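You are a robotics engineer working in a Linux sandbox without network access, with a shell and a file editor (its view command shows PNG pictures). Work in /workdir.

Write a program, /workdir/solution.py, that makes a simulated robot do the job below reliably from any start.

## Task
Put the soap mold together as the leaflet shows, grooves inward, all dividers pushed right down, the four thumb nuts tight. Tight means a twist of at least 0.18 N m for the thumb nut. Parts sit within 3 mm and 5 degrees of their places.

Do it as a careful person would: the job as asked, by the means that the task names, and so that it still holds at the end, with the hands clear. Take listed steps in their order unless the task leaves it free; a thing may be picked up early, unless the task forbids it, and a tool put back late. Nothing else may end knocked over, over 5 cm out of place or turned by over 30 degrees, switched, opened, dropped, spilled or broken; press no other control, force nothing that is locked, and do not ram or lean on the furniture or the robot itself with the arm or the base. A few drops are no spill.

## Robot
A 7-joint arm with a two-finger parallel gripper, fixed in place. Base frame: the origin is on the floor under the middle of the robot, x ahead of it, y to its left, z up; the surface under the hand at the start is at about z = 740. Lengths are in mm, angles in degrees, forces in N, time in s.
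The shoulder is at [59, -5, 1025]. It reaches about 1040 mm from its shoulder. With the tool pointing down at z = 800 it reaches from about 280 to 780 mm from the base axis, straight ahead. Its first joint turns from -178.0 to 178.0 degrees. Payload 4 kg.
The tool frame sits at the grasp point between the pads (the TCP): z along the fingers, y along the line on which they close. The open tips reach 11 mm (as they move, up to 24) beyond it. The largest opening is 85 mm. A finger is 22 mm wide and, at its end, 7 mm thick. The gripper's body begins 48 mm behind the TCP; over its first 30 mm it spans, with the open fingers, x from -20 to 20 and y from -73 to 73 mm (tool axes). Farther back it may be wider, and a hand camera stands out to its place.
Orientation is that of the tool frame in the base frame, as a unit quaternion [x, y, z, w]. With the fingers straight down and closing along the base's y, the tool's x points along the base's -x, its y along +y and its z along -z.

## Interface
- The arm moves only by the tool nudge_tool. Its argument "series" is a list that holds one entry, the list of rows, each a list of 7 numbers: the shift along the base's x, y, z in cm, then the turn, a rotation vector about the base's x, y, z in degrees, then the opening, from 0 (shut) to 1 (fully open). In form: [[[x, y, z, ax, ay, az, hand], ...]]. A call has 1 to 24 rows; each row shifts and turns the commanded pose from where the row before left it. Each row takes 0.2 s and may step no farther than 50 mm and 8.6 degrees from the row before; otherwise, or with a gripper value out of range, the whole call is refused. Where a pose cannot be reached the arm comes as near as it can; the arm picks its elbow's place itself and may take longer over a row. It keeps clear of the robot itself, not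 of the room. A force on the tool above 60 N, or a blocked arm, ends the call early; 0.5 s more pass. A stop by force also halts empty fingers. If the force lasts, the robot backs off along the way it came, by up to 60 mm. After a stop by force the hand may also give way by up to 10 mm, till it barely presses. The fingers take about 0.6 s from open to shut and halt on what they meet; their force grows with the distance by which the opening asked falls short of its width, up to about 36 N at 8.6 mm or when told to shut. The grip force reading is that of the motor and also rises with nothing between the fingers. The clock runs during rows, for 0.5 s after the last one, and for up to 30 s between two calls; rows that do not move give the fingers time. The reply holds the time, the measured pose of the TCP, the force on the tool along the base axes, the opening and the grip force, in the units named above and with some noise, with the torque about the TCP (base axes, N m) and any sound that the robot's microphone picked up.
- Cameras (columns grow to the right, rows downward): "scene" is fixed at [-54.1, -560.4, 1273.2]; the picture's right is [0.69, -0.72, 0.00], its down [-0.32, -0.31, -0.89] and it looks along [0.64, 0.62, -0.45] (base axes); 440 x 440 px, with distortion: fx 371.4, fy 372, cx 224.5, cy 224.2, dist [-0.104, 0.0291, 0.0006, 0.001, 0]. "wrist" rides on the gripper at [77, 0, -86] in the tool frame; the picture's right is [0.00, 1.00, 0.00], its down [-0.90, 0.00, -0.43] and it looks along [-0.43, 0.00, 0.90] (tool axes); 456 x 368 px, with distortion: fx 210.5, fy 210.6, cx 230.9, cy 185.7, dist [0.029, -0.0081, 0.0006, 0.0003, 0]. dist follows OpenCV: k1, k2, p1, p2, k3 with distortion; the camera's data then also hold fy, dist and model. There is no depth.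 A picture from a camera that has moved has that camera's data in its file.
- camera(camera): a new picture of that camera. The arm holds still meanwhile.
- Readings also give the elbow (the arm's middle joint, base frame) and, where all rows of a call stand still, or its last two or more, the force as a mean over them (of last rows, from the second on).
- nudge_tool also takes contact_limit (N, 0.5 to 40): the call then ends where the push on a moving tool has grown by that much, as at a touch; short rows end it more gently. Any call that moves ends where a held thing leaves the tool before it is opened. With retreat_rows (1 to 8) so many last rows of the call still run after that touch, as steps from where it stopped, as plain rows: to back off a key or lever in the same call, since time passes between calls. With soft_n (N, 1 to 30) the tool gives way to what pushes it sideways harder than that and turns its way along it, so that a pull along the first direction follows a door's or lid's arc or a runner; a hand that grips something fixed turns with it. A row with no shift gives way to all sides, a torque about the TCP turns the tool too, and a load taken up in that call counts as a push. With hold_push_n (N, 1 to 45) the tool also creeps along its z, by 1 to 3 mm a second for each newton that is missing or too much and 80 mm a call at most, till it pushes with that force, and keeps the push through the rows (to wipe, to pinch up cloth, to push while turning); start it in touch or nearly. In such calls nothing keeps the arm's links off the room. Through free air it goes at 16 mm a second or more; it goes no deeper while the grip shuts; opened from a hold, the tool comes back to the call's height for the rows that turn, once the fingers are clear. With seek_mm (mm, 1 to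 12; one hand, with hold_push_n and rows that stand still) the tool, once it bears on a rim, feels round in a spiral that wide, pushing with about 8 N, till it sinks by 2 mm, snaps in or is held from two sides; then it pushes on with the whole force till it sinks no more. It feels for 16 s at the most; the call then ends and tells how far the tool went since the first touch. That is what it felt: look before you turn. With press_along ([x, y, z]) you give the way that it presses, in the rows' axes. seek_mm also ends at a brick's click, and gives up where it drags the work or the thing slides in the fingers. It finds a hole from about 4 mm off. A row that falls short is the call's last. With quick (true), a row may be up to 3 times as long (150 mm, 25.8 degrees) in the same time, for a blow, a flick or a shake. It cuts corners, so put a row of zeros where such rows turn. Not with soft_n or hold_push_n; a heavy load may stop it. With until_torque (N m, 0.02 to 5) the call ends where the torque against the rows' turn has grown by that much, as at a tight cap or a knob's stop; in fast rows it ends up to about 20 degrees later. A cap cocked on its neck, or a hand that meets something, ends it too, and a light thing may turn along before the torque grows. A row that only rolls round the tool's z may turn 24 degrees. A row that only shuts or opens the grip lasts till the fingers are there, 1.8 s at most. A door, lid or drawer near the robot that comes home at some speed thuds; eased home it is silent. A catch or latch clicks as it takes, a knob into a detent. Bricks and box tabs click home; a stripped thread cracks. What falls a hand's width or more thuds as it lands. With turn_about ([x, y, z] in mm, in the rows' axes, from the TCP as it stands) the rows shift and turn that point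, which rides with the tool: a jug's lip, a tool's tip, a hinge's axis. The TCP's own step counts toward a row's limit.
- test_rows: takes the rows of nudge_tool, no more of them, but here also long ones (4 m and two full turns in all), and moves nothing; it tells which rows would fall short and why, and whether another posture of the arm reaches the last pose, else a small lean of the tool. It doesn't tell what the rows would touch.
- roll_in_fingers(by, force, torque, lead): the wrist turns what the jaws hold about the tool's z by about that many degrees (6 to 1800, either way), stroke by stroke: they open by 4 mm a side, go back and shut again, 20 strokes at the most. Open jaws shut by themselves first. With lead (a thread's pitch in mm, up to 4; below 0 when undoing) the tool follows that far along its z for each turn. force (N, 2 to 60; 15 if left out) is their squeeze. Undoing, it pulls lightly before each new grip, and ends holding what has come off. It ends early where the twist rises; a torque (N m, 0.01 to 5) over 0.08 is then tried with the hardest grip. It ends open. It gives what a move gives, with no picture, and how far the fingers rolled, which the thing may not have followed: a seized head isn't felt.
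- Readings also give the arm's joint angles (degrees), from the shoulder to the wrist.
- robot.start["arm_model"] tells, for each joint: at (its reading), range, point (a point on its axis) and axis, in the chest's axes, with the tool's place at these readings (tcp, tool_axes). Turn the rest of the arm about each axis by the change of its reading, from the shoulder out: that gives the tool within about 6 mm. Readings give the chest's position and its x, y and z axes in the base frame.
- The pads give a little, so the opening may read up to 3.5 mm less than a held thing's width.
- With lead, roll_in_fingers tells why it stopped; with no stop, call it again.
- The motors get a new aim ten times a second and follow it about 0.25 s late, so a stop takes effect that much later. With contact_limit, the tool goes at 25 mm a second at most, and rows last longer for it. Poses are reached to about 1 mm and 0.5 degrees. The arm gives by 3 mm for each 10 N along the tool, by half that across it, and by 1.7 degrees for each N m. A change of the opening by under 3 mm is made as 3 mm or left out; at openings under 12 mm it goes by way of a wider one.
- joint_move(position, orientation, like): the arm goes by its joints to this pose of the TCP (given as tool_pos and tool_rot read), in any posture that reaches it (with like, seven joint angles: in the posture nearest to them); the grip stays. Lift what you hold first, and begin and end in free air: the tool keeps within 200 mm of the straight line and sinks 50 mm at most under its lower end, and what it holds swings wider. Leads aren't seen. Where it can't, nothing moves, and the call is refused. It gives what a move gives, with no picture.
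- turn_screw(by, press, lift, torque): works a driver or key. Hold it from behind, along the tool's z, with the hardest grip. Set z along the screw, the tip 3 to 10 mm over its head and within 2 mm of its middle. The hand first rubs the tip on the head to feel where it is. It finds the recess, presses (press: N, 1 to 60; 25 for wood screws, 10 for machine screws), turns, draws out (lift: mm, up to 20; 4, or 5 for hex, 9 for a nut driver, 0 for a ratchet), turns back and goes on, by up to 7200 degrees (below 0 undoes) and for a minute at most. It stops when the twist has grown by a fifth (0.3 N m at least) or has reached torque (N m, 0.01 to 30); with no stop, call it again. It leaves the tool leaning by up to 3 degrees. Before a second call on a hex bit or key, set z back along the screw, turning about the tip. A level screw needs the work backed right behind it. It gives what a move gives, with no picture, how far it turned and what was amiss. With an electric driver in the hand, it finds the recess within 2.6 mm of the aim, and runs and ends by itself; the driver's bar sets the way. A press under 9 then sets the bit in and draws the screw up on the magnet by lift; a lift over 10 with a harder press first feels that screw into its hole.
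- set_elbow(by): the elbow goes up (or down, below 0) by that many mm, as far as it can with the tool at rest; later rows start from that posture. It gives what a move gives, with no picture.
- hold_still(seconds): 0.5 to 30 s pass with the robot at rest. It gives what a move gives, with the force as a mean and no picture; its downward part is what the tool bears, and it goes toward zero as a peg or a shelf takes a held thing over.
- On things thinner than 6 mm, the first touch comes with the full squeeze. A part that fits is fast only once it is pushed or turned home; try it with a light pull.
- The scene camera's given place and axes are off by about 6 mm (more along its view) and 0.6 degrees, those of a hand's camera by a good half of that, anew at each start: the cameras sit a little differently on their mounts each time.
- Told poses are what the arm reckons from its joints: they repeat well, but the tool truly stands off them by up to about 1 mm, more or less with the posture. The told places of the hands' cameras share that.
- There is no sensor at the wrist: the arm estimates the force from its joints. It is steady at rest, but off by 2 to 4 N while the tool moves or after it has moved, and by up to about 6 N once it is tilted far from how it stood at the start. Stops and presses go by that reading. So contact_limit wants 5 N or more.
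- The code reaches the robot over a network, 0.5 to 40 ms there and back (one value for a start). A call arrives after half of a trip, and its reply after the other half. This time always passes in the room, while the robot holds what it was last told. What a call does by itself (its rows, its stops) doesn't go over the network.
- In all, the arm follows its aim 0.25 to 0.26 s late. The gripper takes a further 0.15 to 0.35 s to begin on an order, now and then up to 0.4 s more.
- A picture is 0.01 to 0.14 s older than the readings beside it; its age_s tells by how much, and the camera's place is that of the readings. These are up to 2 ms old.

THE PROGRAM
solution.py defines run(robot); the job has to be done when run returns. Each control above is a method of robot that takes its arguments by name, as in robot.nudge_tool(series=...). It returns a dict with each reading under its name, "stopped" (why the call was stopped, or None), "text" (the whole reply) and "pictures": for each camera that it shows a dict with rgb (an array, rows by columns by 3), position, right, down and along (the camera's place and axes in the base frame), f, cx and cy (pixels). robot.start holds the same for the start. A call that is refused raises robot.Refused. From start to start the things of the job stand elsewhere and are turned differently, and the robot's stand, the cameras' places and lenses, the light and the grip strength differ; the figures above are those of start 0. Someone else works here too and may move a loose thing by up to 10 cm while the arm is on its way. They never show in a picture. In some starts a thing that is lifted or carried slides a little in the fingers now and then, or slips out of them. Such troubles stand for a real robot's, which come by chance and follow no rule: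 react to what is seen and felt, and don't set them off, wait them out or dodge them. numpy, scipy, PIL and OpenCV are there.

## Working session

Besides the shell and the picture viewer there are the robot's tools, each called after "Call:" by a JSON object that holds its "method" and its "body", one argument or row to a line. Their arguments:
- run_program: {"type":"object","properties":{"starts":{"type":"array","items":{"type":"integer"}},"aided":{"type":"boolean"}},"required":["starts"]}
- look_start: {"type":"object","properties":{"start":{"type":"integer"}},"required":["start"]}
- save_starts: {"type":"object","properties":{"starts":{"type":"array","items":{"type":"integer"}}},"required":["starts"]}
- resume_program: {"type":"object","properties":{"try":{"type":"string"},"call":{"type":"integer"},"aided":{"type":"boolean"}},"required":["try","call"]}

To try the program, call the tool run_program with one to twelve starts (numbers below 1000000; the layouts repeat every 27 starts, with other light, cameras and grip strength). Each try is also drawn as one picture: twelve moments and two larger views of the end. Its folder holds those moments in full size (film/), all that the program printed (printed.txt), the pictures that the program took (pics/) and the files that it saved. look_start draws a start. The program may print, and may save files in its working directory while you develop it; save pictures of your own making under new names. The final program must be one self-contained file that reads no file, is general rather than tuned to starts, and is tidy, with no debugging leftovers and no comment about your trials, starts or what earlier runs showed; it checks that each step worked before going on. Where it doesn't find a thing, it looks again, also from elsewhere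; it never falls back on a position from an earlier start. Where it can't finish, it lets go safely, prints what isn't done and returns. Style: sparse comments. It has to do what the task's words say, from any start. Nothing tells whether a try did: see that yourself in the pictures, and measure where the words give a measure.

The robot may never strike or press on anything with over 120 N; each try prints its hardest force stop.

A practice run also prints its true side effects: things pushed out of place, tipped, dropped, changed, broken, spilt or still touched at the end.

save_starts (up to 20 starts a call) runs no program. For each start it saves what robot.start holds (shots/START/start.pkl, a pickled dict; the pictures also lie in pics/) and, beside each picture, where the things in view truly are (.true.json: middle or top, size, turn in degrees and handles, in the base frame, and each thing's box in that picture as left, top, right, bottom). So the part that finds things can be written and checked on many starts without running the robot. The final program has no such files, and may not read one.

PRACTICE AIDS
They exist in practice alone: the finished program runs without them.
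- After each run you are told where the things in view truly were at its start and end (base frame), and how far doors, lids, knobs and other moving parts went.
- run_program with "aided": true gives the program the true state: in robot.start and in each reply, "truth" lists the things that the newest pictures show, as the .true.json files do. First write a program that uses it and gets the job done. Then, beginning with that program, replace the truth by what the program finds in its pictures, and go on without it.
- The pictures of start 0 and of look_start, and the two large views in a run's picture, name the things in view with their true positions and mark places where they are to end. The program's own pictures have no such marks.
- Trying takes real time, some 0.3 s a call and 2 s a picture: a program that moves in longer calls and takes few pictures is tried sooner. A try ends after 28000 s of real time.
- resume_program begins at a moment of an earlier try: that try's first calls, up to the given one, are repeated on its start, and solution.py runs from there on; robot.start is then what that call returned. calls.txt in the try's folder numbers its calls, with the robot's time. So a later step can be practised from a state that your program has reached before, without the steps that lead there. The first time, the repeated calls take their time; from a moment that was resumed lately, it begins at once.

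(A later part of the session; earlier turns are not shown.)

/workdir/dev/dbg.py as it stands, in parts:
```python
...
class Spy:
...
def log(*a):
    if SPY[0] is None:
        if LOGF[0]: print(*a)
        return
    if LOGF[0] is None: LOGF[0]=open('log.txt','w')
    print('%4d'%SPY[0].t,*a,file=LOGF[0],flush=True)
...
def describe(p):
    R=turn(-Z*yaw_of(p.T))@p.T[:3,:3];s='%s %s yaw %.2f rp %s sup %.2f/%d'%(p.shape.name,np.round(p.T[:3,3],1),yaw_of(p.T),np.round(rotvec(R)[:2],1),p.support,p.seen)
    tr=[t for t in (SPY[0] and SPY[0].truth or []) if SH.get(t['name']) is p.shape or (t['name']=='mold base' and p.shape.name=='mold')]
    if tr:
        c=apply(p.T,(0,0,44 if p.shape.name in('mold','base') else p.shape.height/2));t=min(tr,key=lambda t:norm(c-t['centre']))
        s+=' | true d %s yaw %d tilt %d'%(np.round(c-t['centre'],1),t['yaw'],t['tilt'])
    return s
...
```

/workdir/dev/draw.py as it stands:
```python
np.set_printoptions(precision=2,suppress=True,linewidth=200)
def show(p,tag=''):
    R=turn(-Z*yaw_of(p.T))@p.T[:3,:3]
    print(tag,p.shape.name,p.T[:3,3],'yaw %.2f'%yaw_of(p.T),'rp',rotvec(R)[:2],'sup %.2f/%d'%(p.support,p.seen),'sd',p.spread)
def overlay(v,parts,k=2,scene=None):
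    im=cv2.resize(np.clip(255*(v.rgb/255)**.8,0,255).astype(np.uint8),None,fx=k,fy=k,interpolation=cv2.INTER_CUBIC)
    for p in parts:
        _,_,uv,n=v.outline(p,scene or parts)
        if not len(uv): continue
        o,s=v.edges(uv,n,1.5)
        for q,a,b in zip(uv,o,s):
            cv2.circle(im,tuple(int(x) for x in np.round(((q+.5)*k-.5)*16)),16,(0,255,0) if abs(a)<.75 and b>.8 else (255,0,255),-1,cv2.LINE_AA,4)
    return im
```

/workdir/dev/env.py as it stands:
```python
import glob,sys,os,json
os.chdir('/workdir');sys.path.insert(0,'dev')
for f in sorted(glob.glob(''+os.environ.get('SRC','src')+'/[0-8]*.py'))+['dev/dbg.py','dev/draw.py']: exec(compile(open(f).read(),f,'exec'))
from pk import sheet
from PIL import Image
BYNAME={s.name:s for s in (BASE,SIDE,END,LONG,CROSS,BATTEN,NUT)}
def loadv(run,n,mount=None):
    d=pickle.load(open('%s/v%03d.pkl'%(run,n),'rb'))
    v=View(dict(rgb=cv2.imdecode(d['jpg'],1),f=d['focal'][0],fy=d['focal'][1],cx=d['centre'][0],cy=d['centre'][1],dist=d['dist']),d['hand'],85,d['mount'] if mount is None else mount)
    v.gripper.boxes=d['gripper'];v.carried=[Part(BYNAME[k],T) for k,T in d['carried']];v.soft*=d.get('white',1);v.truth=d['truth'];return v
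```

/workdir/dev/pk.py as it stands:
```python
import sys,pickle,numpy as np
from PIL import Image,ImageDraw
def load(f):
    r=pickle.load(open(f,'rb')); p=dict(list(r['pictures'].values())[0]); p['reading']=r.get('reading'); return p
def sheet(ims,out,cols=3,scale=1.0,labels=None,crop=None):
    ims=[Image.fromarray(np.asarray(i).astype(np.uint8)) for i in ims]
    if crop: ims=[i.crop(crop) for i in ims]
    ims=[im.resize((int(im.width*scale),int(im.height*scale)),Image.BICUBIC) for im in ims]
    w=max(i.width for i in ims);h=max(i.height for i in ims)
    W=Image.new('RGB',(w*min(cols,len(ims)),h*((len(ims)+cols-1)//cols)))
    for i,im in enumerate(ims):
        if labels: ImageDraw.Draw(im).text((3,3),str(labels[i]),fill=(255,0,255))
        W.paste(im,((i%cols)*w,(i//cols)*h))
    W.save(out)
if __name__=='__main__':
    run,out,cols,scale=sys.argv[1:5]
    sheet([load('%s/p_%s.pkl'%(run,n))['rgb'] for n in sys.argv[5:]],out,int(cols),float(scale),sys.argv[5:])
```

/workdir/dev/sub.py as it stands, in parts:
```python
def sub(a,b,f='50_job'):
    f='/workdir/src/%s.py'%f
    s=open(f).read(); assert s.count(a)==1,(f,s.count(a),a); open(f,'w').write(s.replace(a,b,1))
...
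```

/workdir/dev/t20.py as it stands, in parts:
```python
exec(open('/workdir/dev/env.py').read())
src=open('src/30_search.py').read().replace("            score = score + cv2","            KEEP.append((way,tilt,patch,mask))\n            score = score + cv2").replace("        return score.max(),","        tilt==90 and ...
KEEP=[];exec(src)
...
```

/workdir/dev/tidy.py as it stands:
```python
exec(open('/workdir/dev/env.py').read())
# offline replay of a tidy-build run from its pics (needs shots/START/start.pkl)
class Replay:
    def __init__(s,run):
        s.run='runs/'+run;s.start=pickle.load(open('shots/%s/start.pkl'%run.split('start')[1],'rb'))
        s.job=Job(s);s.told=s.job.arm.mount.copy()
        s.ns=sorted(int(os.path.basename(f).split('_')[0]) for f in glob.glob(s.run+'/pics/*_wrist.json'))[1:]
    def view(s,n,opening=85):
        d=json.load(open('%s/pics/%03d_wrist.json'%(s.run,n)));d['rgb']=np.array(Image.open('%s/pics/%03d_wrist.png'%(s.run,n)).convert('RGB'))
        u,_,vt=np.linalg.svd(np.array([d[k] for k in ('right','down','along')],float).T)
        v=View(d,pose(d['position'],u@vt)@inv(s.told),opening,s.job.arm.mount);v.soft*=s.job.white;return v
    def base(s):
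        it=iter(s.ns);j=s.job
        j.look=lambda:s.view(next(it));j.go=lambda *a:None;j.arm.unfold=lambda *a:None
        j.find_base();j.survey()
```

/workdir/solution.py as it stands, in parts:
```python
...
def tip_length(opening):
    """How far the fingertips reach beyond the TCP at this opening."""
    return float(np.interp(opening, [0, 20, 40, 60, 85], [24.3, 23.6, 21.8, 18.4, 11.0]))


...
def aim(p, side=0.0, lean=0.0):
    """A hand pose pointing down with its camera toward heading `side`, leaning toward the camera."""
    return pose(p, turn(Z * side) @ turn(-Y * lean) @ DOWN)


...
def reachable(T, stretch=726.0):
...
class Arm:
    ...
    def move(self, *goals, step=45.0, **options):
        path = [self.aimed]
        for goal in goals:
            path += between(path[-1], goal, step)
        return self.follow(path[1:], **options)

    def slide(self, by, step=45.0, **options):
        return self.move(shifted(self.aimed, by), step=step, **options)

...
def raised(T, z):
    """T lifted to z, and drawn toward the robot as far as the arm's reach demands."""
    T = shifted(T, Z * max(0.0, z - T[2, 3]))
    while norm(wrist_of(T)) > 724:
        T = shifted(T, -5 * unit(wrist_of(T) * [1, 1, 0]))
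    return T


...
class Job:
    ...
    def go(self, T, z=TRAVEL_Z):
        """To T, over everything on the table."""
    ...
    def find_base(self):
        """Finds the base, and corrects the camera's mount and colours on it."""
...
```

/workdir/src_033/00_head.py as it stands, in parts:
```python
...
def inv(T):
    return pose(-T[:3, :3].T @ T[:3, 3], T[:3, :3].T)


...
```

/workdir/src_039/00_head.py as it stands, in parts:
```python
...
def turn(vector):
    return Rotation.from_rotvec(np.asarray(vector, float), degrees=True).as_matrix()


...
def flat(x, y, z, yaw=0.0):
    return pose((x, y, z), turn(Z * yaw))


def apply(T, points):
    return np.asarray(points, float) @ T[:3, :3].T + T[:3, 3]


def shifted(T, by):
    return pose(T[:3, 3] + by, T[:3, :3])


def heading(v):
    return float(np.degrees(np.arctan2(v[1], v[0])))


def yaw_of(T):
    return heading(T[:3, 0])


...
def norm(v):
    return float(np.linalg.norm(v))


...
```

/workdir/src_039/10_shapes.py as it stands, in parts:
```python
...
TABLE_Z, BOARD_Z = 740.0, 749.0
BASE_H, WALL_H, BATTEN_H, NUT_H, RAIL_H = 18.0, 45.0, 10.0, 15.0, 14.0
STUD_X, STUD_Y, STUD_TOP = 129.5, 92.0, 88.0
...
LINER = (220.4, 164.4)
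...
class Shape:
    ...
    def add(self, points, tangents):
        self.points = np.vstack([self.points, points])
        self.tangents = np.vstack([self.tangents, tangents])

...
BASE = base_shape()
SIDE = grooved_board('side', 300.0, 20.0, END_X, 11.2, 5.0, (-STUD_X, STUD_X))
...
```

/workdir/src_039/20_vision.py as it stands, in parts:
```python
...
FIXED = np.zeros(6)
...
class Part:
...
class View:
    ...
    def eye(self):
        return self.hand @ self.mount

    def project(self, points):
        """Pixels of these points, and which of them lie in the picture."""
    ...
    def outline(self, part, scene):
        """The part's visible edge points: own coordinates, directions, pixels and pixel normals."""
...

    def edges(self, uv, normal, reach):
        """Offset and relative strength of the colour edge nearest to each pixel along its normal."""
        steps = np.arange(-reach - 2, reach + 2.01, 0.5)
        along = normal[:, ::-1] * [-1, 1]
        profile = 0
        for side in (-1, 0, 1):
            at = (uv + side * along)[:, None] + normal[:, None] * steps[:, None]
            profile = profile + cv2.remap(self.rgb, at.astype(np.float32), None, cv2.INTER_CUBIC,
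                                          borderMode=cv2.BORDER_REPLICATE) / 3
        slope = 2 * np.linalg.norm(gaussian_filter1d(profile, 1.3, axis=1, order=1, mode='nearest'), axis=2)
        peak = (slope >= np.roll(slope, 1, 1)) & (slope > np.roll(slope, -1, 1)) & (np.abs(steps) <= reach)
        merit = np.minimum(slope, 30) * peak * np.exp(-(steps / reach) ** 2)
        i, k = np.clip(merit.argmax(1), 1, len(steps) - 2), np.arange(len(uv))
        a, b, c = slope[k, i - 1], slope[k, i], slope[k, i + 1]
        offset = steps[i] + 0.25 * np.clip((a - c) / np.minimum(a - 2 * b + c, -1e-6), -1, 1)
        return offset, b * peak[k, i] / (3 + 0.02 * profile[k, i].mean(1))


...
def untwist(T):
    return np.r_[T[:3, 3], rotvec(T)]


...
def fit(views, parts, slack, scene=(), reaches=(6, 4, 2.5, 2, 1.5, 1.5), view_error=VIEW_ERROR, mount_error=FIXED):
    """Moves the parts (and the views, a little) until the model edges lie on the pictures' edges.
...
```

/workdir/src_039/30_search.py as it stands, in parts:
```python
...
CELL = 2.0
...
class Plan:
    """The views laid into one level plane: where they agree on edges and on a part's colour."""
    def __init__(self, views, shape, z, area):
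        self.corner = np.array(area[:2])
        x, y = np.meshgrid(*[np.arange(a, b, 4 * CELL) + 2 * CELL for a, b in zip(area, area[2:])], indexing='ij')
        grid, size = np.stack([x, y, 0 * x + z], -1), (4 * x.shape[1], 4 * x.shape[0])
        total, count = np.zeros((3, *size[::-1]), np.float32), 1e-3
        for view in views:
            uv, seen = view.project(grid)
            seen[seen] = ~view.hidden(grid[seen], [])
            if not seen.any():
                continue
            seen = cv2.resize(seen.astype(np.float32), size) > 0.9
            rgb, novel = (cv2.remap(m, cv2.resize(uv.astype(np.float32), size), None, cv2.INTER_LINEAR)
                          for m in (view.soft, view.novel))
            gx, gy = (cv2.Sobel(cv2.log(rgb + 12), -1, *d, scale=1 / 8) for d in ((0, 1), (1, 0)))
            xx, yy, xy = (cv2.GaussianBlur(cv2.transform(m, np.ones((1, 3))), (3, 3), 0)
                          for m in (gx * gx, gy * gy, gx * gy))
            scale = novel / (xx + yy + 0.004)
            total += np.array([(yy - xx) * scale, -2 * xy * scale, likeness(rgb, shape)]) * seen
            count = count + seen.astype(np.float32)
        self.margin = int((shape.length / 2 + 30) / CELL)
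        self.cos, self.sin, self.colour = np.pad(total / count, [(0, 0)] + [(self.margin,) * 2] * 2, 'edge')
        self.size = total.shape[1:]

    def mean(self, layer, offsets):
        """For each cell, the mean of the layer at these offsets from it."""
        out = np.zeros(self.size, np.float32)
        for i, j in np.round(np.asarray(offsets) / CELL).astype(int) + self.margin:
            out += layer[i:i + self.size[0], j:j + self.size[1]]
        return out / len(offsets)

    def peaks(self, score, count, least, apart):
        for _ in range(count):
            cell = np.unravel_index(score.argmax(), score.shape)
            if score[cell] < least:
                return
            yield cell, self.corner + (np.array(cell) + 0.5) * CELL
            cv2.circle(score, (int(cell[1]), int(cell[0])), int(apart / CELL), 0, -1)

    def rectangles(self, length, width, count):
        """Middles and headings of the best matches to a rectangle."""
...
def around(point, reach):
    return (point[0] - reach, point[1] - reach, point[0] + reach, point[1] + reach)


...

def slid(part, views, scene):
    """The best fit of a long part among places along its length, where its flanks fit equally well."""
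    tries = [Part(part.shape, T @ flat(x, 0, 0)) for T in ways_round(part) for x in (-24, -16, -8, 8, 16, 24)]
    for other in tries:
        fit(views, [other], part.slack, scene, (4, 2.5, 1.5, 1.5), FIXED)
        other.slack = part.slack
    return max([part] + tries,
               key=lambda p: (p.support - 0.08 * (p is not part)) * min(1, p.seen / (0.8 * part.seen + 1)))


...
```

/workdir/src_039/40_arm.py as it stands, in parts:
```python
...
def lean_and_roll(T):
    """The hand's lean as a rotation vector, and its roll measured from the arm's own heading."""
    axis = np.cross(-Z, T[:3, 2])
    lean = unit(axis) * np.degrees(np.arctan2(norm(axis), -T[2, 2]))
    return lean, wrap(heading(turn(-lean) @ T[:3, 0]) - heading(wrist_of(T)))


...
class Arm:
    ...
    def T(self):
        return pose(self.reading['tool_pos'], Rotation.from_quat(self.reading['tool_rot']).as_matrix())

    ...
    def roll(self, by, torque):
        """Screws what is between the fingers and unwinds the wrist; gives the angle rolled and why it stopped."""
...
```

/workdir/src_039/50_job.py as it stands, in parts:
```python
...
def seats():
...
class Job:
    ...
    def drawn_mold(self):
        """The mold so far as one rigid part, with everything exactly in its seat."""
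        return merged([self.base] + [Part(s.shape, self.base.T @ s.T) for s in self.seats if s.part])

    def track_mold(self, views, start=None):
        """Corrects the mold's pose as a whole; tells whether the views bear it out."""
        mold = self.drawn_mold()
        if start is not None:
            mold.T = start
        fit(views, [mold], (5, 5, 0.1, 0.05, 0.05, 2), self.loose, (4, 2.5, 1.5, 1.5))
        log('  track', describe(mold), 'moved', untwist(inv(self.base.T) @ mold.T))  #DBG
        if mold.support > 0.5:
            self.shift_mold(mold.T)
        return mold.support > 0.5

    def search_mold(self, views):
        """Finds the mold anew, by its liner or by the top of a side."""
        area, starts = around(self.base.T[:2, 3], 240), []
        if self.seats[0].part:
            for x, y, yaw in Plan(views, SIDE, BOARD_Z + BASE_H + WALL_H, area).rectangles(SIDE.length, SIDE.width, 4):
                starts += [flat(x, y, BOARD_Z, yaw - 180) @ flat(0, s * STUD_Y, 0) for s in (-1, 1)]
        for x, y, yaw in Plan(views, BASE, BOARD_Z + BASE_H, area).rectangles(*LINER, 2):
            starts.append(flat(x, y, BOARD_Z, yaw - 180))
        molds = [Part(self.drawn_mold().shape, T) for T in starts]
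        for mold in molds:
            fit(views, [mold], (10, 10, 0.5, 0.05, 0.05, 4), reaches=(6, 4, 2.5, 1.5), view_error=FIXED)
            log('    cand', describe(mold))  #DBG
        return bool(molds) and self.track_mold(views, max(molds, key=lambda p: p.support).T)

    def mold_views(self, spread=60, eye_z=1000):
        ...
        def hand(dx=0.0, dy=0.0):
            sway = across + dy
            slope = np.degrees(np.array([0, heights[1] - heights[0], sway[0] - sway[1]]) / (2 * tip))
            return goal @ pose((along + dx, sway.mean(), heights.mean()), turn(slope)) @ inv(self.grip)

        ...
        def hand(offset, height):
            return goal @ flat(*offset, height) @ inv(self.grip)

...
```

```bash
cd /workdir && cat dev/sub.py && cat > /tmp/e.py <<'E'
exec(open('/workdir/dev/sub.py').read())
sub('''    def edges(self, uv, normal, reach):
        """Offset and relative strength of the colour edge nearest to each pixel along its normal."""
        steps = np.arange(-reach - 2, reach + 2.01, 0.5)
        along = normal[:, ::-1] * [-1, 1]
        profile = 0
        for side in (-1, 0, 1):
            at = (uv + side * along)[:, None] + normal[:, None] * steps[:, None]
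            profile = profile + cv2.remap(self.rgb, at.astype(np.float32), None, cv2.INTER_CUBIC,
                                          borderMode=cv2.BORDER_REPLICATE) / 3
        slope = 2 * np.linalg.norm(gaussian_filter1d(profile, 1.3, axis=1, order=1, mode='nearest'), axis=2)
        peak = (slope >= np.roll(slope, 1, 1)) & (slope > np.roll(slope, -1, 1)) & (np.abs(steps) <= reach)
        merit = np.minimum(slope, 30) * peak * np.exp(-(steps / reach) ** 2)
        i, k = np.clip(merit.argmax(1), 1, len(steps) - 2), np.arange(len(uv))
        a, b, c = slope[k, i - 1], slope[k, i], slope[k, i + 1]
        offset = steps[i] + 0.25 * np.clip((a - c) / np.minimum(a - 2 * b + c, -1e-6), -1, 1)
        return offset, b * peak[k, i] / (3 + 0.02 * profile[k, i].mean(1))
''','''    def profiles(self, uv, normal, reach):
        """Half-pixel steps along each pixel's normal, the colour's slope there, and the strength of its peaks."""
        steps = np.arange(-reach - 2, reach + 2.01, 0.5)
        along = normal[:, ::-1] * [-1, 1]
        profile = 0
        for side in (-1, 0, 1):
            at = (uv + side * along)[:, None] + normal[:, None] * steps[:, None]
            profile = profile + cv2.remap(self.rgb, at.astype(np.float32), None, cv2.INTER_CUBIC,
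                                          borderMode=cv2.BORDER_REPLICATE) / 3
        slope = 2 * np.linalg.norm(gaussian_filter1d(profile, 1.3, axis=1, order=1, mode='nearest'), axis=2)
        peak = (slope >= np.roll(slope, 1, 1)) & (slope > np.roll(slope, -1, 1)) & (np.abs(steps) <= reach)
        return steps, slope, slope * peak / (3 + 0.02 * profile.mean(2))

    def edges(self, uv, normal, reach):
        """Offset and strength of the colour edge nearest to each pixel along its normal."""
        steps, slope, strength = self.profiles(uv, normal, reach)
        merit = np.minimum(slope, 30) * (strength > 0) * np.exp(-(steps / reach) ** 2)
        i, k = np.clip(merit.argmax(1), 1, len(steps) - 2), np.arange(len(uv))
        a, b, c = slope[k, i - 1], slope[k, i], slope[k, i + 1]
        return steps[i] + 0.25 * np.clip((a - c) / np.minimum(a - 2 * b + c, -1e-6), -1, 1), strength[k, i]
''','20_vision')
sub('''def slid(part, views, scene):''','''def scanned(part, views, scene, reach=8.0, swing=2.0):
    """The pose, among level shifts and turns about a part's, that puts most of its edges on the pictures' edges."""
    shifts = np.arange(-reach, reach + 0.1, 0.8)
    moves = np.array(list(product(shifts, shifts, np.arange(-swing, swing + 0.1, 0.4))), np.float32)
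    score = -1e-3 * np.abs(moves).sum(1)
    for view in views:
        points, _, uv, normal = view.outline(part, scene)
        if len(points):
            rates = np.array([((view.project(apply(part.T @ flat(x, y, 0, yaw), points))[0] - uv) * normal).sum(1)
                              for x, y, yaw in np.eye(3)], np.float32)
            steps, _, strength = view.profiles(uv, normal, 2.5 * reach)
            edge = gaussian_filter1d(np.clip(strength - 0.6, 0, 1.5), 1.6, axis=1)
            at = np.clip(2 * (moves @ rates - steps[0]) + 0.5, 0, len(steps) - 1).astype(np.int32)
            score += edge[np.arange(len(uv)), at].sum(1)
    x, y, yaw = moves[score.argmax()]
    return part.T @ flat(x, y, 0, yaw)


def mold_guesses(mold, views, area, count):
    """Poses in the area at which the views best show the edges on the base's top and on the walls' tops."""
    shape, yaws = mold.shape, yaw_of(mold.T) + np.arange(-60, 61, 2)
    plans = {z: Plan(views, BASE, BOARD_Z + z, area) for z in (BASE_H, BASE_H + WALL_H)}
    lying = np.abs(shape.tangents[:, 2]) < 0.1
    scores = np.zeros((len(yaws), *plans[BASE_H].size), np.float32)
    for (i, yaw), (z, plan) in product(enumerate(yaws), plans.items()):
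        R, chosen = turn(Z * yaw)[:2].T, lying & (np.abs(shape.points[:, 2] - z) < 0.5)
        scores[i] += plan.matches(shape.points[chosen] @ R, shape.tangents[chosen] @ R)
    return [flat(*xy, BOARD_Z, yaws[scores[(..., *cell)].argmax()])
            for cell, xy in plans[BASE_H].peaks(scores.max(0), count, 1, 10)]


def slid(part, views, scene):''','30_search')
sub('''    def peaks(self, score''','''    def matches(self, offsets, directions):
        """For each cell, how well edges at these offsets from it and in these directions are borne out."""
        i, j = np.round(offsets.T / CELL).astype(int) + self.margin
        x, y = directions.T
        score = 0
        for layer, weights in ((self.cos, x * x - y * y), (self.sin, 2 * x * y)):
            template = np.zeros((2 * self.margin + 1,) * 2, np.float32)
            np.add.at(template, (i, j), weights)
            score = score + cv2.matchTemplate(layer, template, cv2.TM_CCORR)
        return score

    def peaks(self, score''','30_search')
sub('''int((shape.length / 2 + 30) / CELL)''','''int((shape.length / 2 + 34) / CELL)''','30_search')
sub('''        if start is not None:
            mold.T = start
        fit(views, [mold], (5, 5, 0.1, 0.05, 0.05, 2), self.loose, (4, 2.5, 1.5, 1.5))''','''        if start is not None:
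            mold.T = start
        mold.T = scanned(mold, views, self.loose)
        fit(views, [mold], (5, 5, 0.1, 0.05, 0.05, 2), self.loose, (3, 2, 1.5, 1.5))''','50_job')
sub('''        """Finds the mold anew, by its liner or by the top of a side."""
        area, starts = around(self.base.T[:2, 3], 240), []
        if self.seats[0].part:
            for x, y, yaw in Plan(views, SIDE, BOARD_Z + BASE_H + WALL_H, area).rectangles(SIDE.length, SIDE.width, 4):
                starts += [flat(x, y, BOARD_Z, yaw - 180) @ flat(0, s * STUD_Y, 0) for s in (-1, 1)]
        for x, y, yaw in Plan(views, BASE, BOARD_Z + BASE_H, area).rectangles(*LINER, 2):
            starts.append(flat(x, y, BOARD_Z, yaw - 180))
        molds = [Part(self.drawn_mold().shape, T) for T in starts]
        for mold in molds:
            fit(views, [mold], (10, 10, 0.5, 0.05, 0.05, 4), reaches=(6, 4, 2.5, 1.5), view_error=FIXED)
            log('    cand', describe(mold))  #DBG
        return bool(molds) and self.track_mold(views, max(molds, key=lambda p: p.support).T)
''','''        """Finds the mold anew."""
        drawn = self.drawn_mold()
        molds = [Part(drawn.shape, T) for T in mold_guesses(drawn, views, around(drawn.T[:2, 3], 240), 4)]
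        for mold in molds:
            mold.T = scanned(mold, views, ())
            fit(views, [mold], (5, 5, 0.5, 0.05, 0.05, 2), reaches=(3, 2, 1.5), view_error=FIXED)
            log('    cand', describe(mold))  #DBG
        return bool(molds) and self.track_mold(views, max(molds, key=lambda p: p.support * p.seen ** 0.25).T)
''','50_job')
E
python /tmp/e.py; grep -n "track mold" -B3 -A3 runs/038_start540/log.txt | sed -n 1,30p | cut -c1-200; ls runs | grep "^03[1378]"
```

```text
def sub(a,b,f='50_job'):
    f='/workdir/src/%s.py'%f
    s=open(f).read(); assert s.count(a)==1,(f,s.count(a),a); open(f,'w').write(s.replace(a,b,1))
def between(a,b,new,f='50_job'):
    f='/workdir/src/%s.py'%f
    s=open(f).read(); i=s.index(a); j=s.index(b,i) if b else len(s); open(f,'w').write(s[:i]+new+s[j:])
106- 119     press level 0.0 lag [10. 10.] F [-3.9 -0.1 16.3]
107- 127       view 19 call 68
108- 129       view 20 call 70
109: 129   track mold [652.6 141.9 749.1] yaw -89.09 rp [-0. -0.] sup 0.81/985 | true d [ 0.6 -0.   0.1] yaw -89 tilt 0 moved [ 0.72  0.14  0.   -0.02 -0.02  0.11]
110- 129    base base [652.7 142.  749. ] yaw -89.09 rp [-0. -0.] sup 0.69/615 | true d [ 0.7 -0.  -0. ] yaw -89 tilt 0
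111- 129    high 1.4/0.95
112- 129    facing 0.33
--
147- 196   laid down [ 491.6 -219.6  774.8] err [-0.76  0.27  0.03] [ 0.   -0.23  0.18] F [0.3, 3.2, 0.8] [-0.37, 0.05, -0.02] w 27.9 43.1 stopped in row 8: the force on the tool changed by as much as
148- 202       view 30 call 117
149- 204       view 31 call 119
150: 204   track mold [652.7 142.2 749. ] yaw -89.05 rp [-0. -0.] sup 0.81/995 | true d [0.7 0.2 0. ] yaw -89 tilt 0 moved [-0.26 -0.09  0.04 -0.03 -0.01  0.04]
151- 204    base base [652.8 142.3 749. ] yaw -89.05 rp [-0.  0.] sup 0.71/617 | true d [ 0.8  0.3 -0. ] yaw -89 tilt 0
152- 204    high 1.3/0.95
153- 214   pulled [525.7 167.6 814.2] err [ 4.3 -0.3  0.8] [-0.1  -0.52  0.18] F [6.2, 3.9, -2.8] [-0.38, -0.04, 0.2] w 20.0 44.2 
154- 222       view 32 call 128
155- 224       view 33 call 130
156: 224   track mold [619.2 141.4 749. ] yaw -88.84 rp [-0.  0.] sup 0.82/999 | true d [0.2 0.4 0. ] yaw -89 tilt 0 moved [-0.31  1.91  0.01 -0.02  0.01  0.21]
157- 224    base base [619.4 141.5 749.1] yaw -88.77 rp [ 0. -0.] sup 0.74/616 | true d [0.4 0.5 0.1] yaw -89 tilt 0
158- 224    high 0.7/0.95
159- 226       view 34 call 132
--
186- 277     press level 0.2 lag [10. 10.] F [-5.9  0.2 12.5]
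187- 285       view 38 call 170
188- 286       view 39 call 172
189: 286   track mold [619.5 141.7 749.1] yaw -88.77 rp [ 0.  -0.1] sup 0.87/1400 | true d [0.5 0.7 0.1] yaw -89 tilt 0 moved [-0.17  0.07  0.1   0.04 -0.1  -0.  ]
190- 286    base base [619.4 141.9 749.1] yaw -88.75 rp [-0. -0.] sup 0.85/449 | true d [0.4 0.9 0.1] yaw -89 tilt 0
191- 286    high 0.6/0.96 -0.7/0.93
192- 286    facing 0.13
--
031_start35
031_start36
031_start37
031_start38
031_start39
031_start40
031_start41
031_start42
031_start43
031_start44
031_start45
031_start46
033_start500
033_start501
033_start502
033_start503
033_start504
033_start505
033_start506
033_start507
033_start508
033_start509
037_start501
037_start506
037_start508
037_start513
037_start514
037_start519
037_start520
037_start521
037_start522
037_start523
038_start540
038_start545
038_start551
038_start552
038_start555
038_start556
038_start560
038_start561
038_start562
038_start566
```

```bash
cd /workdir && cat > dev/m1.py <<'E'
# mold tracking / search regression on logged views: m1.py part nparts
exec(open('/workdir/dev/env.py').read())
import re
cases=[]
for run in sorted(glob.glob('runs/03[378]_*')):
    L=open(run+'/log.txt').read().split('\n')
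    for i,l in enumerate(L):
        m=re.search(r'track mold \[ *([-\d.]+) +([-\d.]+) .*?yaw ([-\d.]+) .*sup ([\d.]+)/.*true d \[ *([-\d.]+) +([-\d.]+)',l)
        if m and i+2<len(L) and 'high' in L[i+2] and ' view ' in L[i-1] and ' view ' in L[i-2]:
            cases.append((run,[int(L[k].split()[2]) for k in (i-2,i-1)],[float(v) for v in m.groups()],len(L[i+2].split())-2))
if len(sys.argv)<2:
    d=np.array([np.hypot(*c[2][4:]) for c in cases]);s=np.array([c[2][3] for c in cases])
    print(len(cases),np.percentile(d,[50,90,99,100]),np.percentile(s,[0,1,5,50]))
    for c in cases:
        if np.hypot(*c[2][4:])>2.2: print(c)
    sys.exit()
rng=np.random.default_rng(1)
class R0: pass
sel=rng.permutation(len(cases))[:int(sys.argv[3])]
for k in sel[int(sys.argv[1])::int(sys.argv[2])]:
    run,ns,(x,y,yaw,sup,dx,dy),n=cases[k];rng=np.random.default_rng(k)
    out=[]
    for kind,(r,a) in (('track',(rng.uniform(2,7),rng.uniform(-1.5,1.5))),('search',(rng.uniform(10,100),rng.uniform(-30,30)))):
        views=[loadv(run,v) for v in ns]
        j=Job.__new__(Job);j.seats=seats();j.loose=[];t=rng.uniform(0,7)
        j.base=Part(BASE,flat(x+r*np.cos(t),y+r*np.sin(t),749,yaw+a))
        for s in j.seats[:n]: s.part=Part(s.shape,j.base.T@s.T)
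        t0=time.time();ok=j.track_mold(views);how='t'
        if not ok: ok=j.search_mold(views);how='s'
        e=np.hypot(j.base.T[0,3]-x+dx,j.base.T[1,3]-y+dy)
        out.append('%s %s %s err %.1f %.1fs'%(kind,how,'LOST' if not ok else 'WRONG' if e>2.2 else 'ok',e,time.time()-t0))
    print(run[5:],ns,n,'sup',sup,'|',' | '.join(out),flush=True)
E
python dev/m1.py; (SRC=src_039 python dev/m1.py 0 1 50 > /tmp/m_old.txt 2>&1 &) ; python dev/m1.py 0 1 50 > /tmp/m_new.txt 2>&1; sleep 20; for f in old new; do echo $f; for k in track search; do grep -o "$k . [a-zA-Z]*" /tmp/m_$f.txt | sort | uniq -c; done; done; grep "LOST\|WRONG" /tmp/m_new.txt; tail -3 /tmp/m_new.txt
```

```text
609 [1.12 2.12 2.76 4.41] [0.51 0.53 0.57 0.71]
('runs/033_start500', [89, 90], [601.3, 47.7, -90.14, 0.52, 1.4, 1.7], 7)
('runs/033_start504', [71, 72], [600.2, 121.3, -90.78, 0.66, -1.8, -1.8], 5)
('runs/033_start504', [77, 78], [600.1, 121.6, -90.71, 0.67, -1.9, -1.5], 6)
('runs/033_start504', [83, 84], [599.8, 121.6, -90.66, 0.68, -2.2, -1.5], 7)
('runs/033_start504', [89, 90], [599.9, 121.3, -90.74, 0.72, -2.1, -1.8], 8)
('runs/033_start504', [101, 102], [599.5, 121.3, -90.67, 0.74, -1.6, -1.8], 10)
('runs/033_start505', [91, 92], [597.9, 95.0, -90.16, 0.67, -2.2, -1.0], 9)
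('runs/033_start505', [97, 98], [597.5, 95.2, -90.19, 0.66, -2.5, -0.8], 10)
('runs/033_start505', [102, 103], [597.5, 95.3, -90.1, 0.67, -2.5, -0.7], 10)
('runs/033_start505', [112, 113], [597.6, 95.3, -90.28, 0.65, -2.3, -0.7], 11)
('runs/033_start506', [59, 60], [619.4, 147.1, -89.56, 0.65, 2.4, 1.2], 4)
('runs/033_start507', [111, 112], [627.4, 96.2, -88.47, 0.72, -1.7, 1.4], 9)
('runs/033_start507', [126, 127], [627.4, 97.0, -88.57, 0.71, -1.6, 2.1], 10)
('runs/033_start507', [131, 132], [627.2, 97.1, -88.53, 0.62, -1.8, 2.2], 10)
('runs/033_start509', [108, 109], [599.2, 144.9, -89.95, 0.62, -1.8, -1.3], 8)
('runs/033_start509', [120, 121], [599.0, 144.9, -89.93, 0.67, -2.1, -1.3], 10)
('runs/037_start501', [131, 132], [643.8, 49.7, -89.91, 0.7, -2.2, -1.5], 10)
('runs/037_start506', [109, 110], [617.1, 162.6, -91.38, 0.79, 2.2, 0.7], 7)
('runs/037_start508', [81, 82], [599.0, 118.4, -90.8, 0.53, 0.0, 4.3], 6)
('runs/037_start508', [86, 87], [598.7, 118.4, -91.1, 0.53, -0.3, 4.4], 6)
('runs/037_start514', [132, 133], [542.2, 96.5, -91.35, 0.69, -1.8, 1.6], 9)
('runs/037_start514', [149, 150], [542.5, 96.6, -91.37, 0.67, -1.6, 1.8], 10)
('runs/038_start545', [52, 53], [602.2, 95.4, -89.93, 0.65, 1.4, -1.7], 5)
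('runs/038_start545', [57, 58], [602.6, 95.1, -89.93, 0.64, 1.7, -1.9], 5)
('runs/038_start545', [73, 74], [603.1, 95.9, -89.74, 0.76, 2.3, -1.3], 7)
('runs/038_start545', [79, 80], [602.9, 96.1, -89.82, 0.78, 2.0, -1.0], 8)
('runs/038_start545', [85, 86], [603.5, 96.8, -89.94, 0.73, 2.6, -0.0], 9)
('runs/038_start545', [125, 126], [603.2, 96.4, -89.86, 0.73, 2.4, -0.7], 12)
('runs/038_start545', [152, 153], [604.2, 97.2, -89.79, 0.73, 2.4, -0.8], 15)
('runs/038_start545', [155, 156], [604.4, 97.2, -89.87, 0.74, 2.6, -0.8], 15)
('runs/038_start545', [158, 159], [605.0, 97.3, -89.84, 0.73, 2.2, 0.3], 15)
('runs/038_start545', [161, 162], [605.2, 97.2, -89.89, 0.72, 2.4, 0.1], 15)
('runs/038_start545', [164, 165], [605.5, 97.0, -89.87, 0.71, 2.7, 0.0], 15)
('runs/038_start551', [62, 63], [633.6, 103.6, -88.23, 0.58, 1.6, 1.6], 6)
('runs/038_start552', [67, 68], [556.0, 188.0, -89.81, 0.71, -2.0, -1.2], 9)
('runs/038_start552', [76, 77], [555.7, 188.3, -89.68, 0.66, -2.4, -0.9], 10)
('runs/038_start552', [81, 82], [555.7, 188.0, -89.66, 0.65, -2.3, -1.2], 10)
('runs/038_start552', [87, 88], [555.4, 187.3, -89.74, 0.7, -1.6, -1.9], 11)
('runs/038_start552', [108, 109], [553.1, 187.6, -89.75, 0.71, -1.8, -1.7], 14)
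('runs/038_start552', [115, 116], [553.1, 187.1, -89.87, 0.7, -1.9, -2.1], 15)
('runs/038_start552', [118, 119], [553.1, 187.6, -89.88, 0.7, -1.9, -1.6], 15)
('runs/038_start552', [121, 122], [553.2, 187.2, -90.02, 0.71, -1.8, -2.0], 15)
('runs/038_start552', [124, 125], [553.1, 187.5, -89.92, 0.7, -1.9, -1.7], 15)
('runs/038_start552', [127, 128], [553.1, 187.2, -89.96, 0.71, -1.8, -2.0], 15)
('runs/038_start555', [71, 72], [645.3, 72.0, -90.96, 0.53, 0.2, 3.1], 6)
('runs/038_start560', [121, 122], [612.0, 147.7, -89.4, 0.76, -2.1, 1.8], 10)
('runs/038_start561', [109, 110], [632.0, 94.3, -90.8, 0.61, -2.0, 1.4], 11)
old
      3 track s LOST
      3 track s WRONG
     13 track s ok
      2 track t WRONG
      7 track t ok
      8 search s LOST
      3 search s WRONG
     17 search s ok
new
      5 track t WRONG
     45 track t ok
      2 search s WRONG
     48 search s ok
037_start501 [92, 93] 9 sup 0.68 | track t WRONG err 2.4 2.9s | search s ok err 2.1 14.3s
033_start507 [111, 112] 9 sup 0.72 | track t WRONG err 2.2 3.1s | search s ok err 2.1 14.3s
038_start560 [158, 159] 15 sup 0.56 | track t WRONG err 2.6 2.7s | search s WRONG err 2.5 15.5s
038_start545 [79, 80] 8 sup 0.78 | track t WRONG err 2.3 2.6s | search s ok err 2.1 11.3s
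037_start501 [131, 132] 10 sup 0.7 | track t WRONG err 2.7 2.7s | search s WRONG err 2.5 13.2s
038_start562 [76, 77] 10 sup 0.74 | track t ok err 0.8 2.5s | search s ok err 0.7 11.4s
038_start540 [86, 87] 10 sup 0.73 | track t ok err 1.7 2.9s | search s ok err 1.6 13.5s
033_start505 [52, 53] 5 sup 0.7 | track t ok err 1.2 1.3s | search s ok err 1.1 8.7s
```

```bash
cd /workdir && for k in track search; do grep -o "$k . [a-zA-Z]*" /tmp/m_old.txt | sort | uniq -c; done; cat > /tmp/c.py <<'E'
import glob,re,collections,numpy as np
st=collections.defaultdict(list)
for run in sorted(glob.glob('/workdir/runs/02[4]_*')+glob.glob('/workdir/runs/03[1378]_*')):
    try: L=open(run+'/log.txt').read().split('\n')
    except: continue
    cur=None;rec=None
    for l in L:
        if '=== seat' in l: cur=' '.join(l.split('call')[0].split()[4:]);rec=None
        m=re.search(r' plan \[(.*?)\]',l)
        if m and cur:
            v=[float(x) for x in m.group(1).split()];from scipy.spatial.transform import Rotation as Ro
            lean=np.degrees(np.arccos(np.clip(Ro.from_rotvec(v[3:],degrees=True).as_matrix()[2,2],-1,1)))
            rec=dict(run=run[-8:],fail=0,feel=0,drop=0,regrip=0);st[cur,int(round(lean/10))*10].append(rec)
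        if rec:
            rec['fail']+='FAILED' in l;rec['feel']+=' feel ' in l;rec['drop']+='slipped out' in l and 'RETRY' in l;rec['regrip']+='REGRIP' in l
for k in sorted(st):
    r=st[k]
    if k[0]!='nut': print(k,len(r),'with fail',sum(x['fail']>0 for x in r),'feel mean %.1f max %d'%(np.mean([x['feel'] for x in r]),max(x['feel'] for x in r)),'drops',sum(x['drop'] for x in r),'regrip',sum(x['regrip'] for x in r))
E
python /tmp/c.py
```

```text
      3 track s LOST
      3 track s WRONG
     13 track s ok
      3 track t WRONG
      7 track t ok
      9 search s LOST
      3 search s WRONG
     17 search s ok
('batten', 0) 61 with fail 3 feel mean 7.8 max 27 drops 2 regrip 1
('batten', 10) 9 with fail 0 feel mean 5.6 max 9 drops 0 regrip 0
('batten', 20) 11 with fail 0 feel mean 5.5 max 10 drops 2 regrip 0
('batten', 30) 10 with fail 0 feel mean 8.5 max 12 drops 0 regrip 0
('batten', 40) 5 with fail 0 feel mean 3.2 max 8 drops 0 regrip 0
('batten', 50) 4 with fail 0 feel mean 6.0 max 8 drops 0 regrip 0
('cross divider', 0) 159 with fail 2 feel mean 3.5 max 16 drops 12 regrip 1
('end', 0) 66 with fail 5 feel mean 4.0 max 23 drops 4 regrip 6
('end', 10) 39 with fail 0 feel mean 3.3 max 5 drops 0 regrip 0
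('end', 20) 18 with fail 2 feel mean 5.5 max 13 drops 1 regrip 0
('long divider', 0) 107 with fail 6 feel mean 4.9 max 23 drops 4 regrip 1
('side', 0) 95 with fail 4 feel mean 7.2 max 22 drops 2 regrip 1
('side', 10) 25 with fail 1 feel mean 9.1 max 59 drops 0 regrip 0
('side', 30) 1 with fail 0 feel mean 12.0 max 12 drops 0 regrip 0
('side', 40) 1 with fail 0 feel mean 8.0 max 8 drops 0 regrip 0
```

```bash
cd /workdir && cat > /tmp/a.py <<'E'
exec(open('/workdir/dev/tidy.py').read())
for r in ('039_start51','039_start57'):
    R=Replay(r);print(r,'told',untwist(R.told), R.start['tool_pos'],R.start['chest position'],R.start['chest axes'])
    offs=[(500,80,1020),(-90,-170,930),(-30,-50,895),(-100,0,900),(-40,0,885),(-30,50,895),(-90,170,930)]
    for n,o in zip(R.ns,offs):
        v=R.view(n);print('  ',n,v.hand[:3,3]-o,lean_and_roll(v.hand)[0],heading(v.hand[:3,0]))
E
python /tmp/a.py; grep -n "roll_in" runs/039_start51/calls.txt | awk '{printf "%s@%s ",$1,$2}'; wc -l runs/039_start51/calls.txt; cat runs/039_start51/printed.txt
```

```text
039_start51 told [ 76.67   0.67 -84.84 -20.   -20.14  88.29] [457.7, -47.0, 1066.7] [-0.1, 0.2, 1024.8] [[1.0, -0.0002, 0.0], [0.0002, 1.0, 0.0], [0.0, 0.0, 1.0]]
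   3 [ 0.32  1.01 -0.31] [ -0.13 -25.03   0.  ] 0.061178749176030334
   5 [714.38  71.37  -0.89] [ -0.22 -14.99   0.  ] -0.00990649499758545
   8 [713.87  71.79   0.86] [ 0.03 -0.18  0.  ] 99.88567963499523
   10 [713.85  71.95   0.02] [ -0.29 -30.17   0.  ] -0.07433775442024004
   13 [714.89  71.74  -0.28] [-0.3  -0.17  0.  ] 0.06890545205617157
   15 [715.27  71.08  -0.42] [-0.01 -0.13  0.  ] -99.99663598340385
   18 [713.99  72.2   -0.15] [ -0.42 -15.28   0.  ] 0.2796150338365721
039_start57 told [ 77.4    0.1  -84.6  -20.04 -20.05  88.43] [455.5, 62.6, 1073.1] [-0.0, -0.0, 1024.8] [[1.0, -0.0002, 0.0], [0.0002, 1.0, 0.0], [0.0, 0.0, 1.0]]
   3 [-1.88 -0.18 -0.49] [ -0.12 -25.01   0.  ] 0.3258412907631042
   5 [656.93 131.59  -0.45] [  0.05 -15.11   0.  ] 0.21564490499859643
   8 [657.29 130.49  -0.43] [ 0.08  0.08 -0.  ] 100.0526814481916
   10 [656.44 131.29  -0.5 ] [ -0.16 -30.09   0.  ] 0.24502878961137298
   13 [657.18 131.08  -0.66] [-0.06 -0.19  0.  ] 0.17267536409814027
   15 [657.9  132.01   0.41] [ 0.   -0.04  0.  ] -100.00033347990913
   18 [656.76 131.68   0.13] [ -0.01 -15.24   0.  ] 0.15094785952493914
644:644@1039.2 647:647@1100.4 650:650@1162.7 708:708@1286.7 711:711@1349.2 714:714@1419.8 781:781@1560.1 784:784@1622.5 787:787@1691.8 840:840@1801.3 843:843@1863.5 846:846@1924.3 939:939@2038.0 941:941@2050.1 970:970@2121.4 972:972@2154.2 1074:1074@2312.0 1076:1076@2344.6 1104:1104@2384.0 1106:1106@2396.3 1374 runs/039_start51/calls.txt
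Stopped: the nut is not where it was. Not done: 1 x nut to put in, 4 x nut to make tight.
```

```bash
cd /workdir && cat > /tmp/a.py <<'E'
exec(open('/workdir/dev/tidy.py').read())
R=Replay('039_start51');j=R.job
mount,white,T,board=pickle.load(open('/tmp/c51.pkl','rb'))
ims=[]
for name,start,B in (('found',mount,T),('truth',shifted(mount,(-3.8,2,0)),flat(713,68,749,-90.15))):
    j.arm.mount[:]=start
    views=[R.view(n) for n in R.ns[:7]];hands=[v.hand for v in views]
    b=Part(BASE,B)
    fit(views,[b],(.5,.5,.2,.05,.05,1) if name=='truth' else (20,20,.2,.05,.05,10),reaches=(4,3,2,1.5,1.5,1.5),mount_error=(4,4,4,.4,.4,.4))
    print(name,describe(b),untwist(inv(R.told)@j.arm.mount))
    for v,h in zip(views,hands):
        s=Part(BASE,b.T);fit([v],[s],FIXED,reaches=(1.5,),view_error=FIXED);print('   ',round(s.support,2),s.seen,untwist(inv(h)@v.hand))
    ims+=[overlay(views[k],[b]) for k in (2,5)]
sheet(ims,'v/a.png',2,.9)
E
python /tmp/a.py
```

```text
found base [716.7  69.4 749.2] yaw -90.19 rp [0. 0.] sup 0.75/2102 [ 0.08 -4.98 -1.44 -0.54 -0.09  0.22]
    0.89 361 [-0.05  0.48 -0.38 -0.07  0.01  0.02]
    0.73 256 [-0.01 -0.24 -0.15  0.01  0.01  0.02]
    0.77 249 [ 0.33  0.41  0.21 -0.03 -0.    0.01]
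    0.78 411 [-0.62 -0.89  0.02  0.14 -0.09 -0.07]
    0.67 331 [-0.39  0.28 -0.01 -0.01 -0.02  0.06]
    0.71 245 [ 0.28 -0.45  0.37  0.01  0.05 -0.04]
    0.72 248 [ 0.47  0.41 -0.06 -0.05  0.05 -0.01]
truth base [714.1  66.9 749.1] yaw -90.17 rp [0. 0.] sup 0.69/2069 [ 2.75 -2.25 -0.86 -0.51 -0.11  0.18]
    0.88 361 [-0.02  0.54 -0.47 -0.08  0.02  0.02]
    0.73 257 [ 0.06 -0.25 -0.06  0.    0.01  0.03]
    0.47 245 [ 0.38  0.16  0.19  0.    0.02 -0.02]
    0.78 410 [-0.44 -0.92 -0.35  0.14 -0.07 -0.06]
    0.71 309 [-0.35  0.26  0.73 -0.02 -0.04  0.05]
    0.39 238 [-0.05 -0.17 -0.01  0.01  0.01 -0.02]
    0.72 248 [ 0.45  0.39 -0.04 -0.05  0.05 -0.  ]
```

View /workdir/v/a.png

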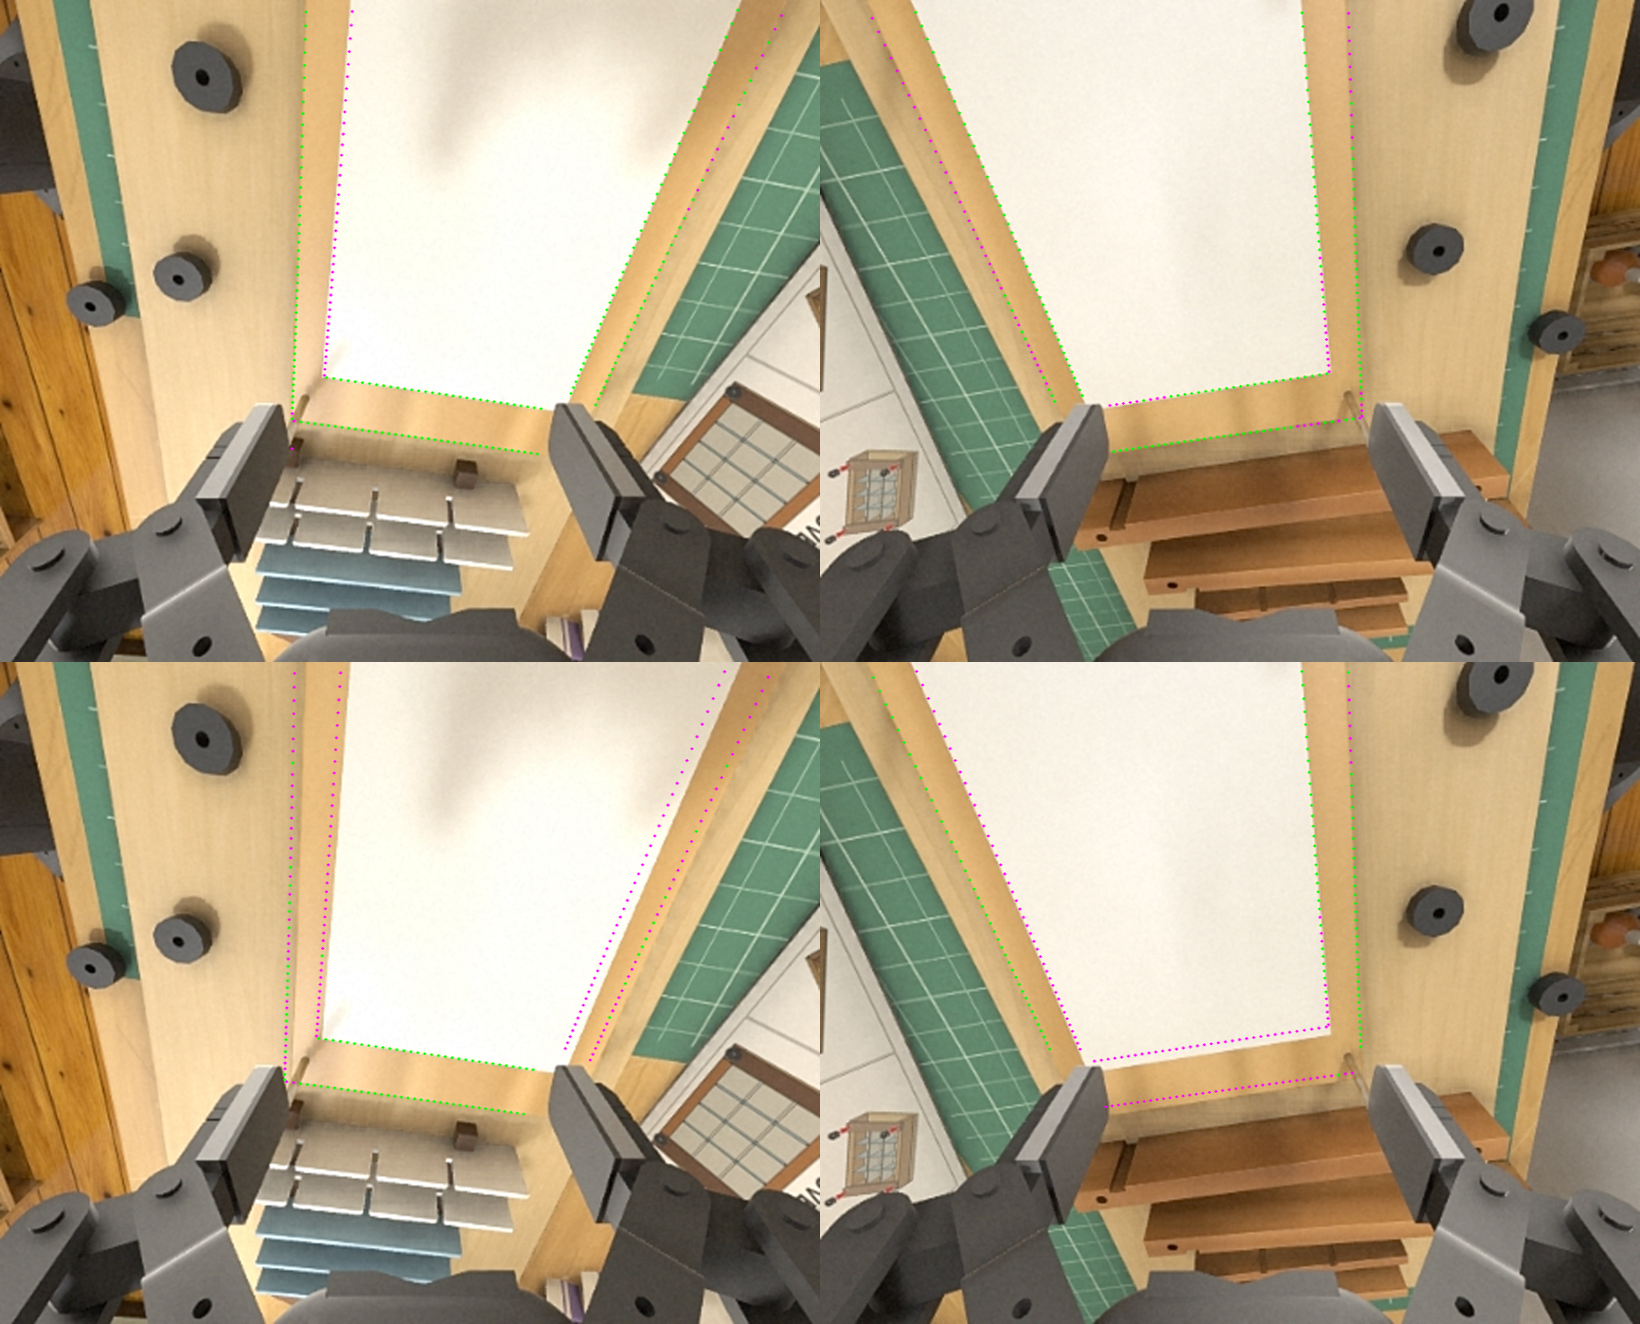

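```bash
cd /workdir && cat dev/mk.sh dev/final.sh && cat > dev/e20.py <<'E'


def run(robot):
    robot = Spy(robot)
    job = Job(robot)
    job.find_base()
    arm = job.arm
    out = []
    arm.asked = 0.0
    for x, y in ((0, 0), (-100, -70), (100, -70), (-100, 0), (100, 0), (0, -150)):
        top = apply(job.base.T, (x, y, BASE_H if y > -100 else 0))
        T = aim(top + Z * (tip_length(0) - 1), heading(top))
        if not reachable(T) or y < -100:
            continue
        job.go(raised(shifted(T, Z * 30), 0), 890)
        arm.move(shifted(T, -Z * 5), step=5, contact_limit=10)
        arm.slide(-Z * 8, step=3)
        out.append(arm.T[2, 3] - T[2, 3])
        arm.slide(Z * 35)
    print(describe(job.base).split('|')[1], np.array(out), np.round(arm.reading['joint angles']))
E
dev/mk.sh dev/e20.py; tail -3 solution.py
```

```text
#!/bin/bash
cd /workdir; cat src/[0-8]*.py dev/dbg.py "$@" > solution.py; python3 -m py_compile solution.py
#!/bin/bash
# tidy build: no logging
cd /workdir; cat src/[0-8]*.py | grep -v '#DBG' | python3 -c "
import sys,re
s=sys.stdin.read()
s=re.sub(r'\n{4,}','\n\n\n',s)
s=re.sub(r'\n+(# -{64} )',r'\n\n\n\1',s)
open(sys.argv[1],'w').write(s.rstrip()+'\n')" ${1:-solution.py}
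python3 -m py_compile ${1:-solution.py}; grep -nE '\b(log|rep|describe|keep_view|keep_job|truth_of|TRUE_NAME|VERBOSE|Spy|traceback|pickle|time)\b[(.\[]' ${1:-solution.py} | grep -v 'cv2.log'; wc ${1:-solution.py}
        out.append(arm.T[2, 3] - T[2, 3])
        arm.slide(Z * 35)
    print(describe(job.base).split('|')[1], np.array(out), np.round(arm.reading['joint angles']))
```

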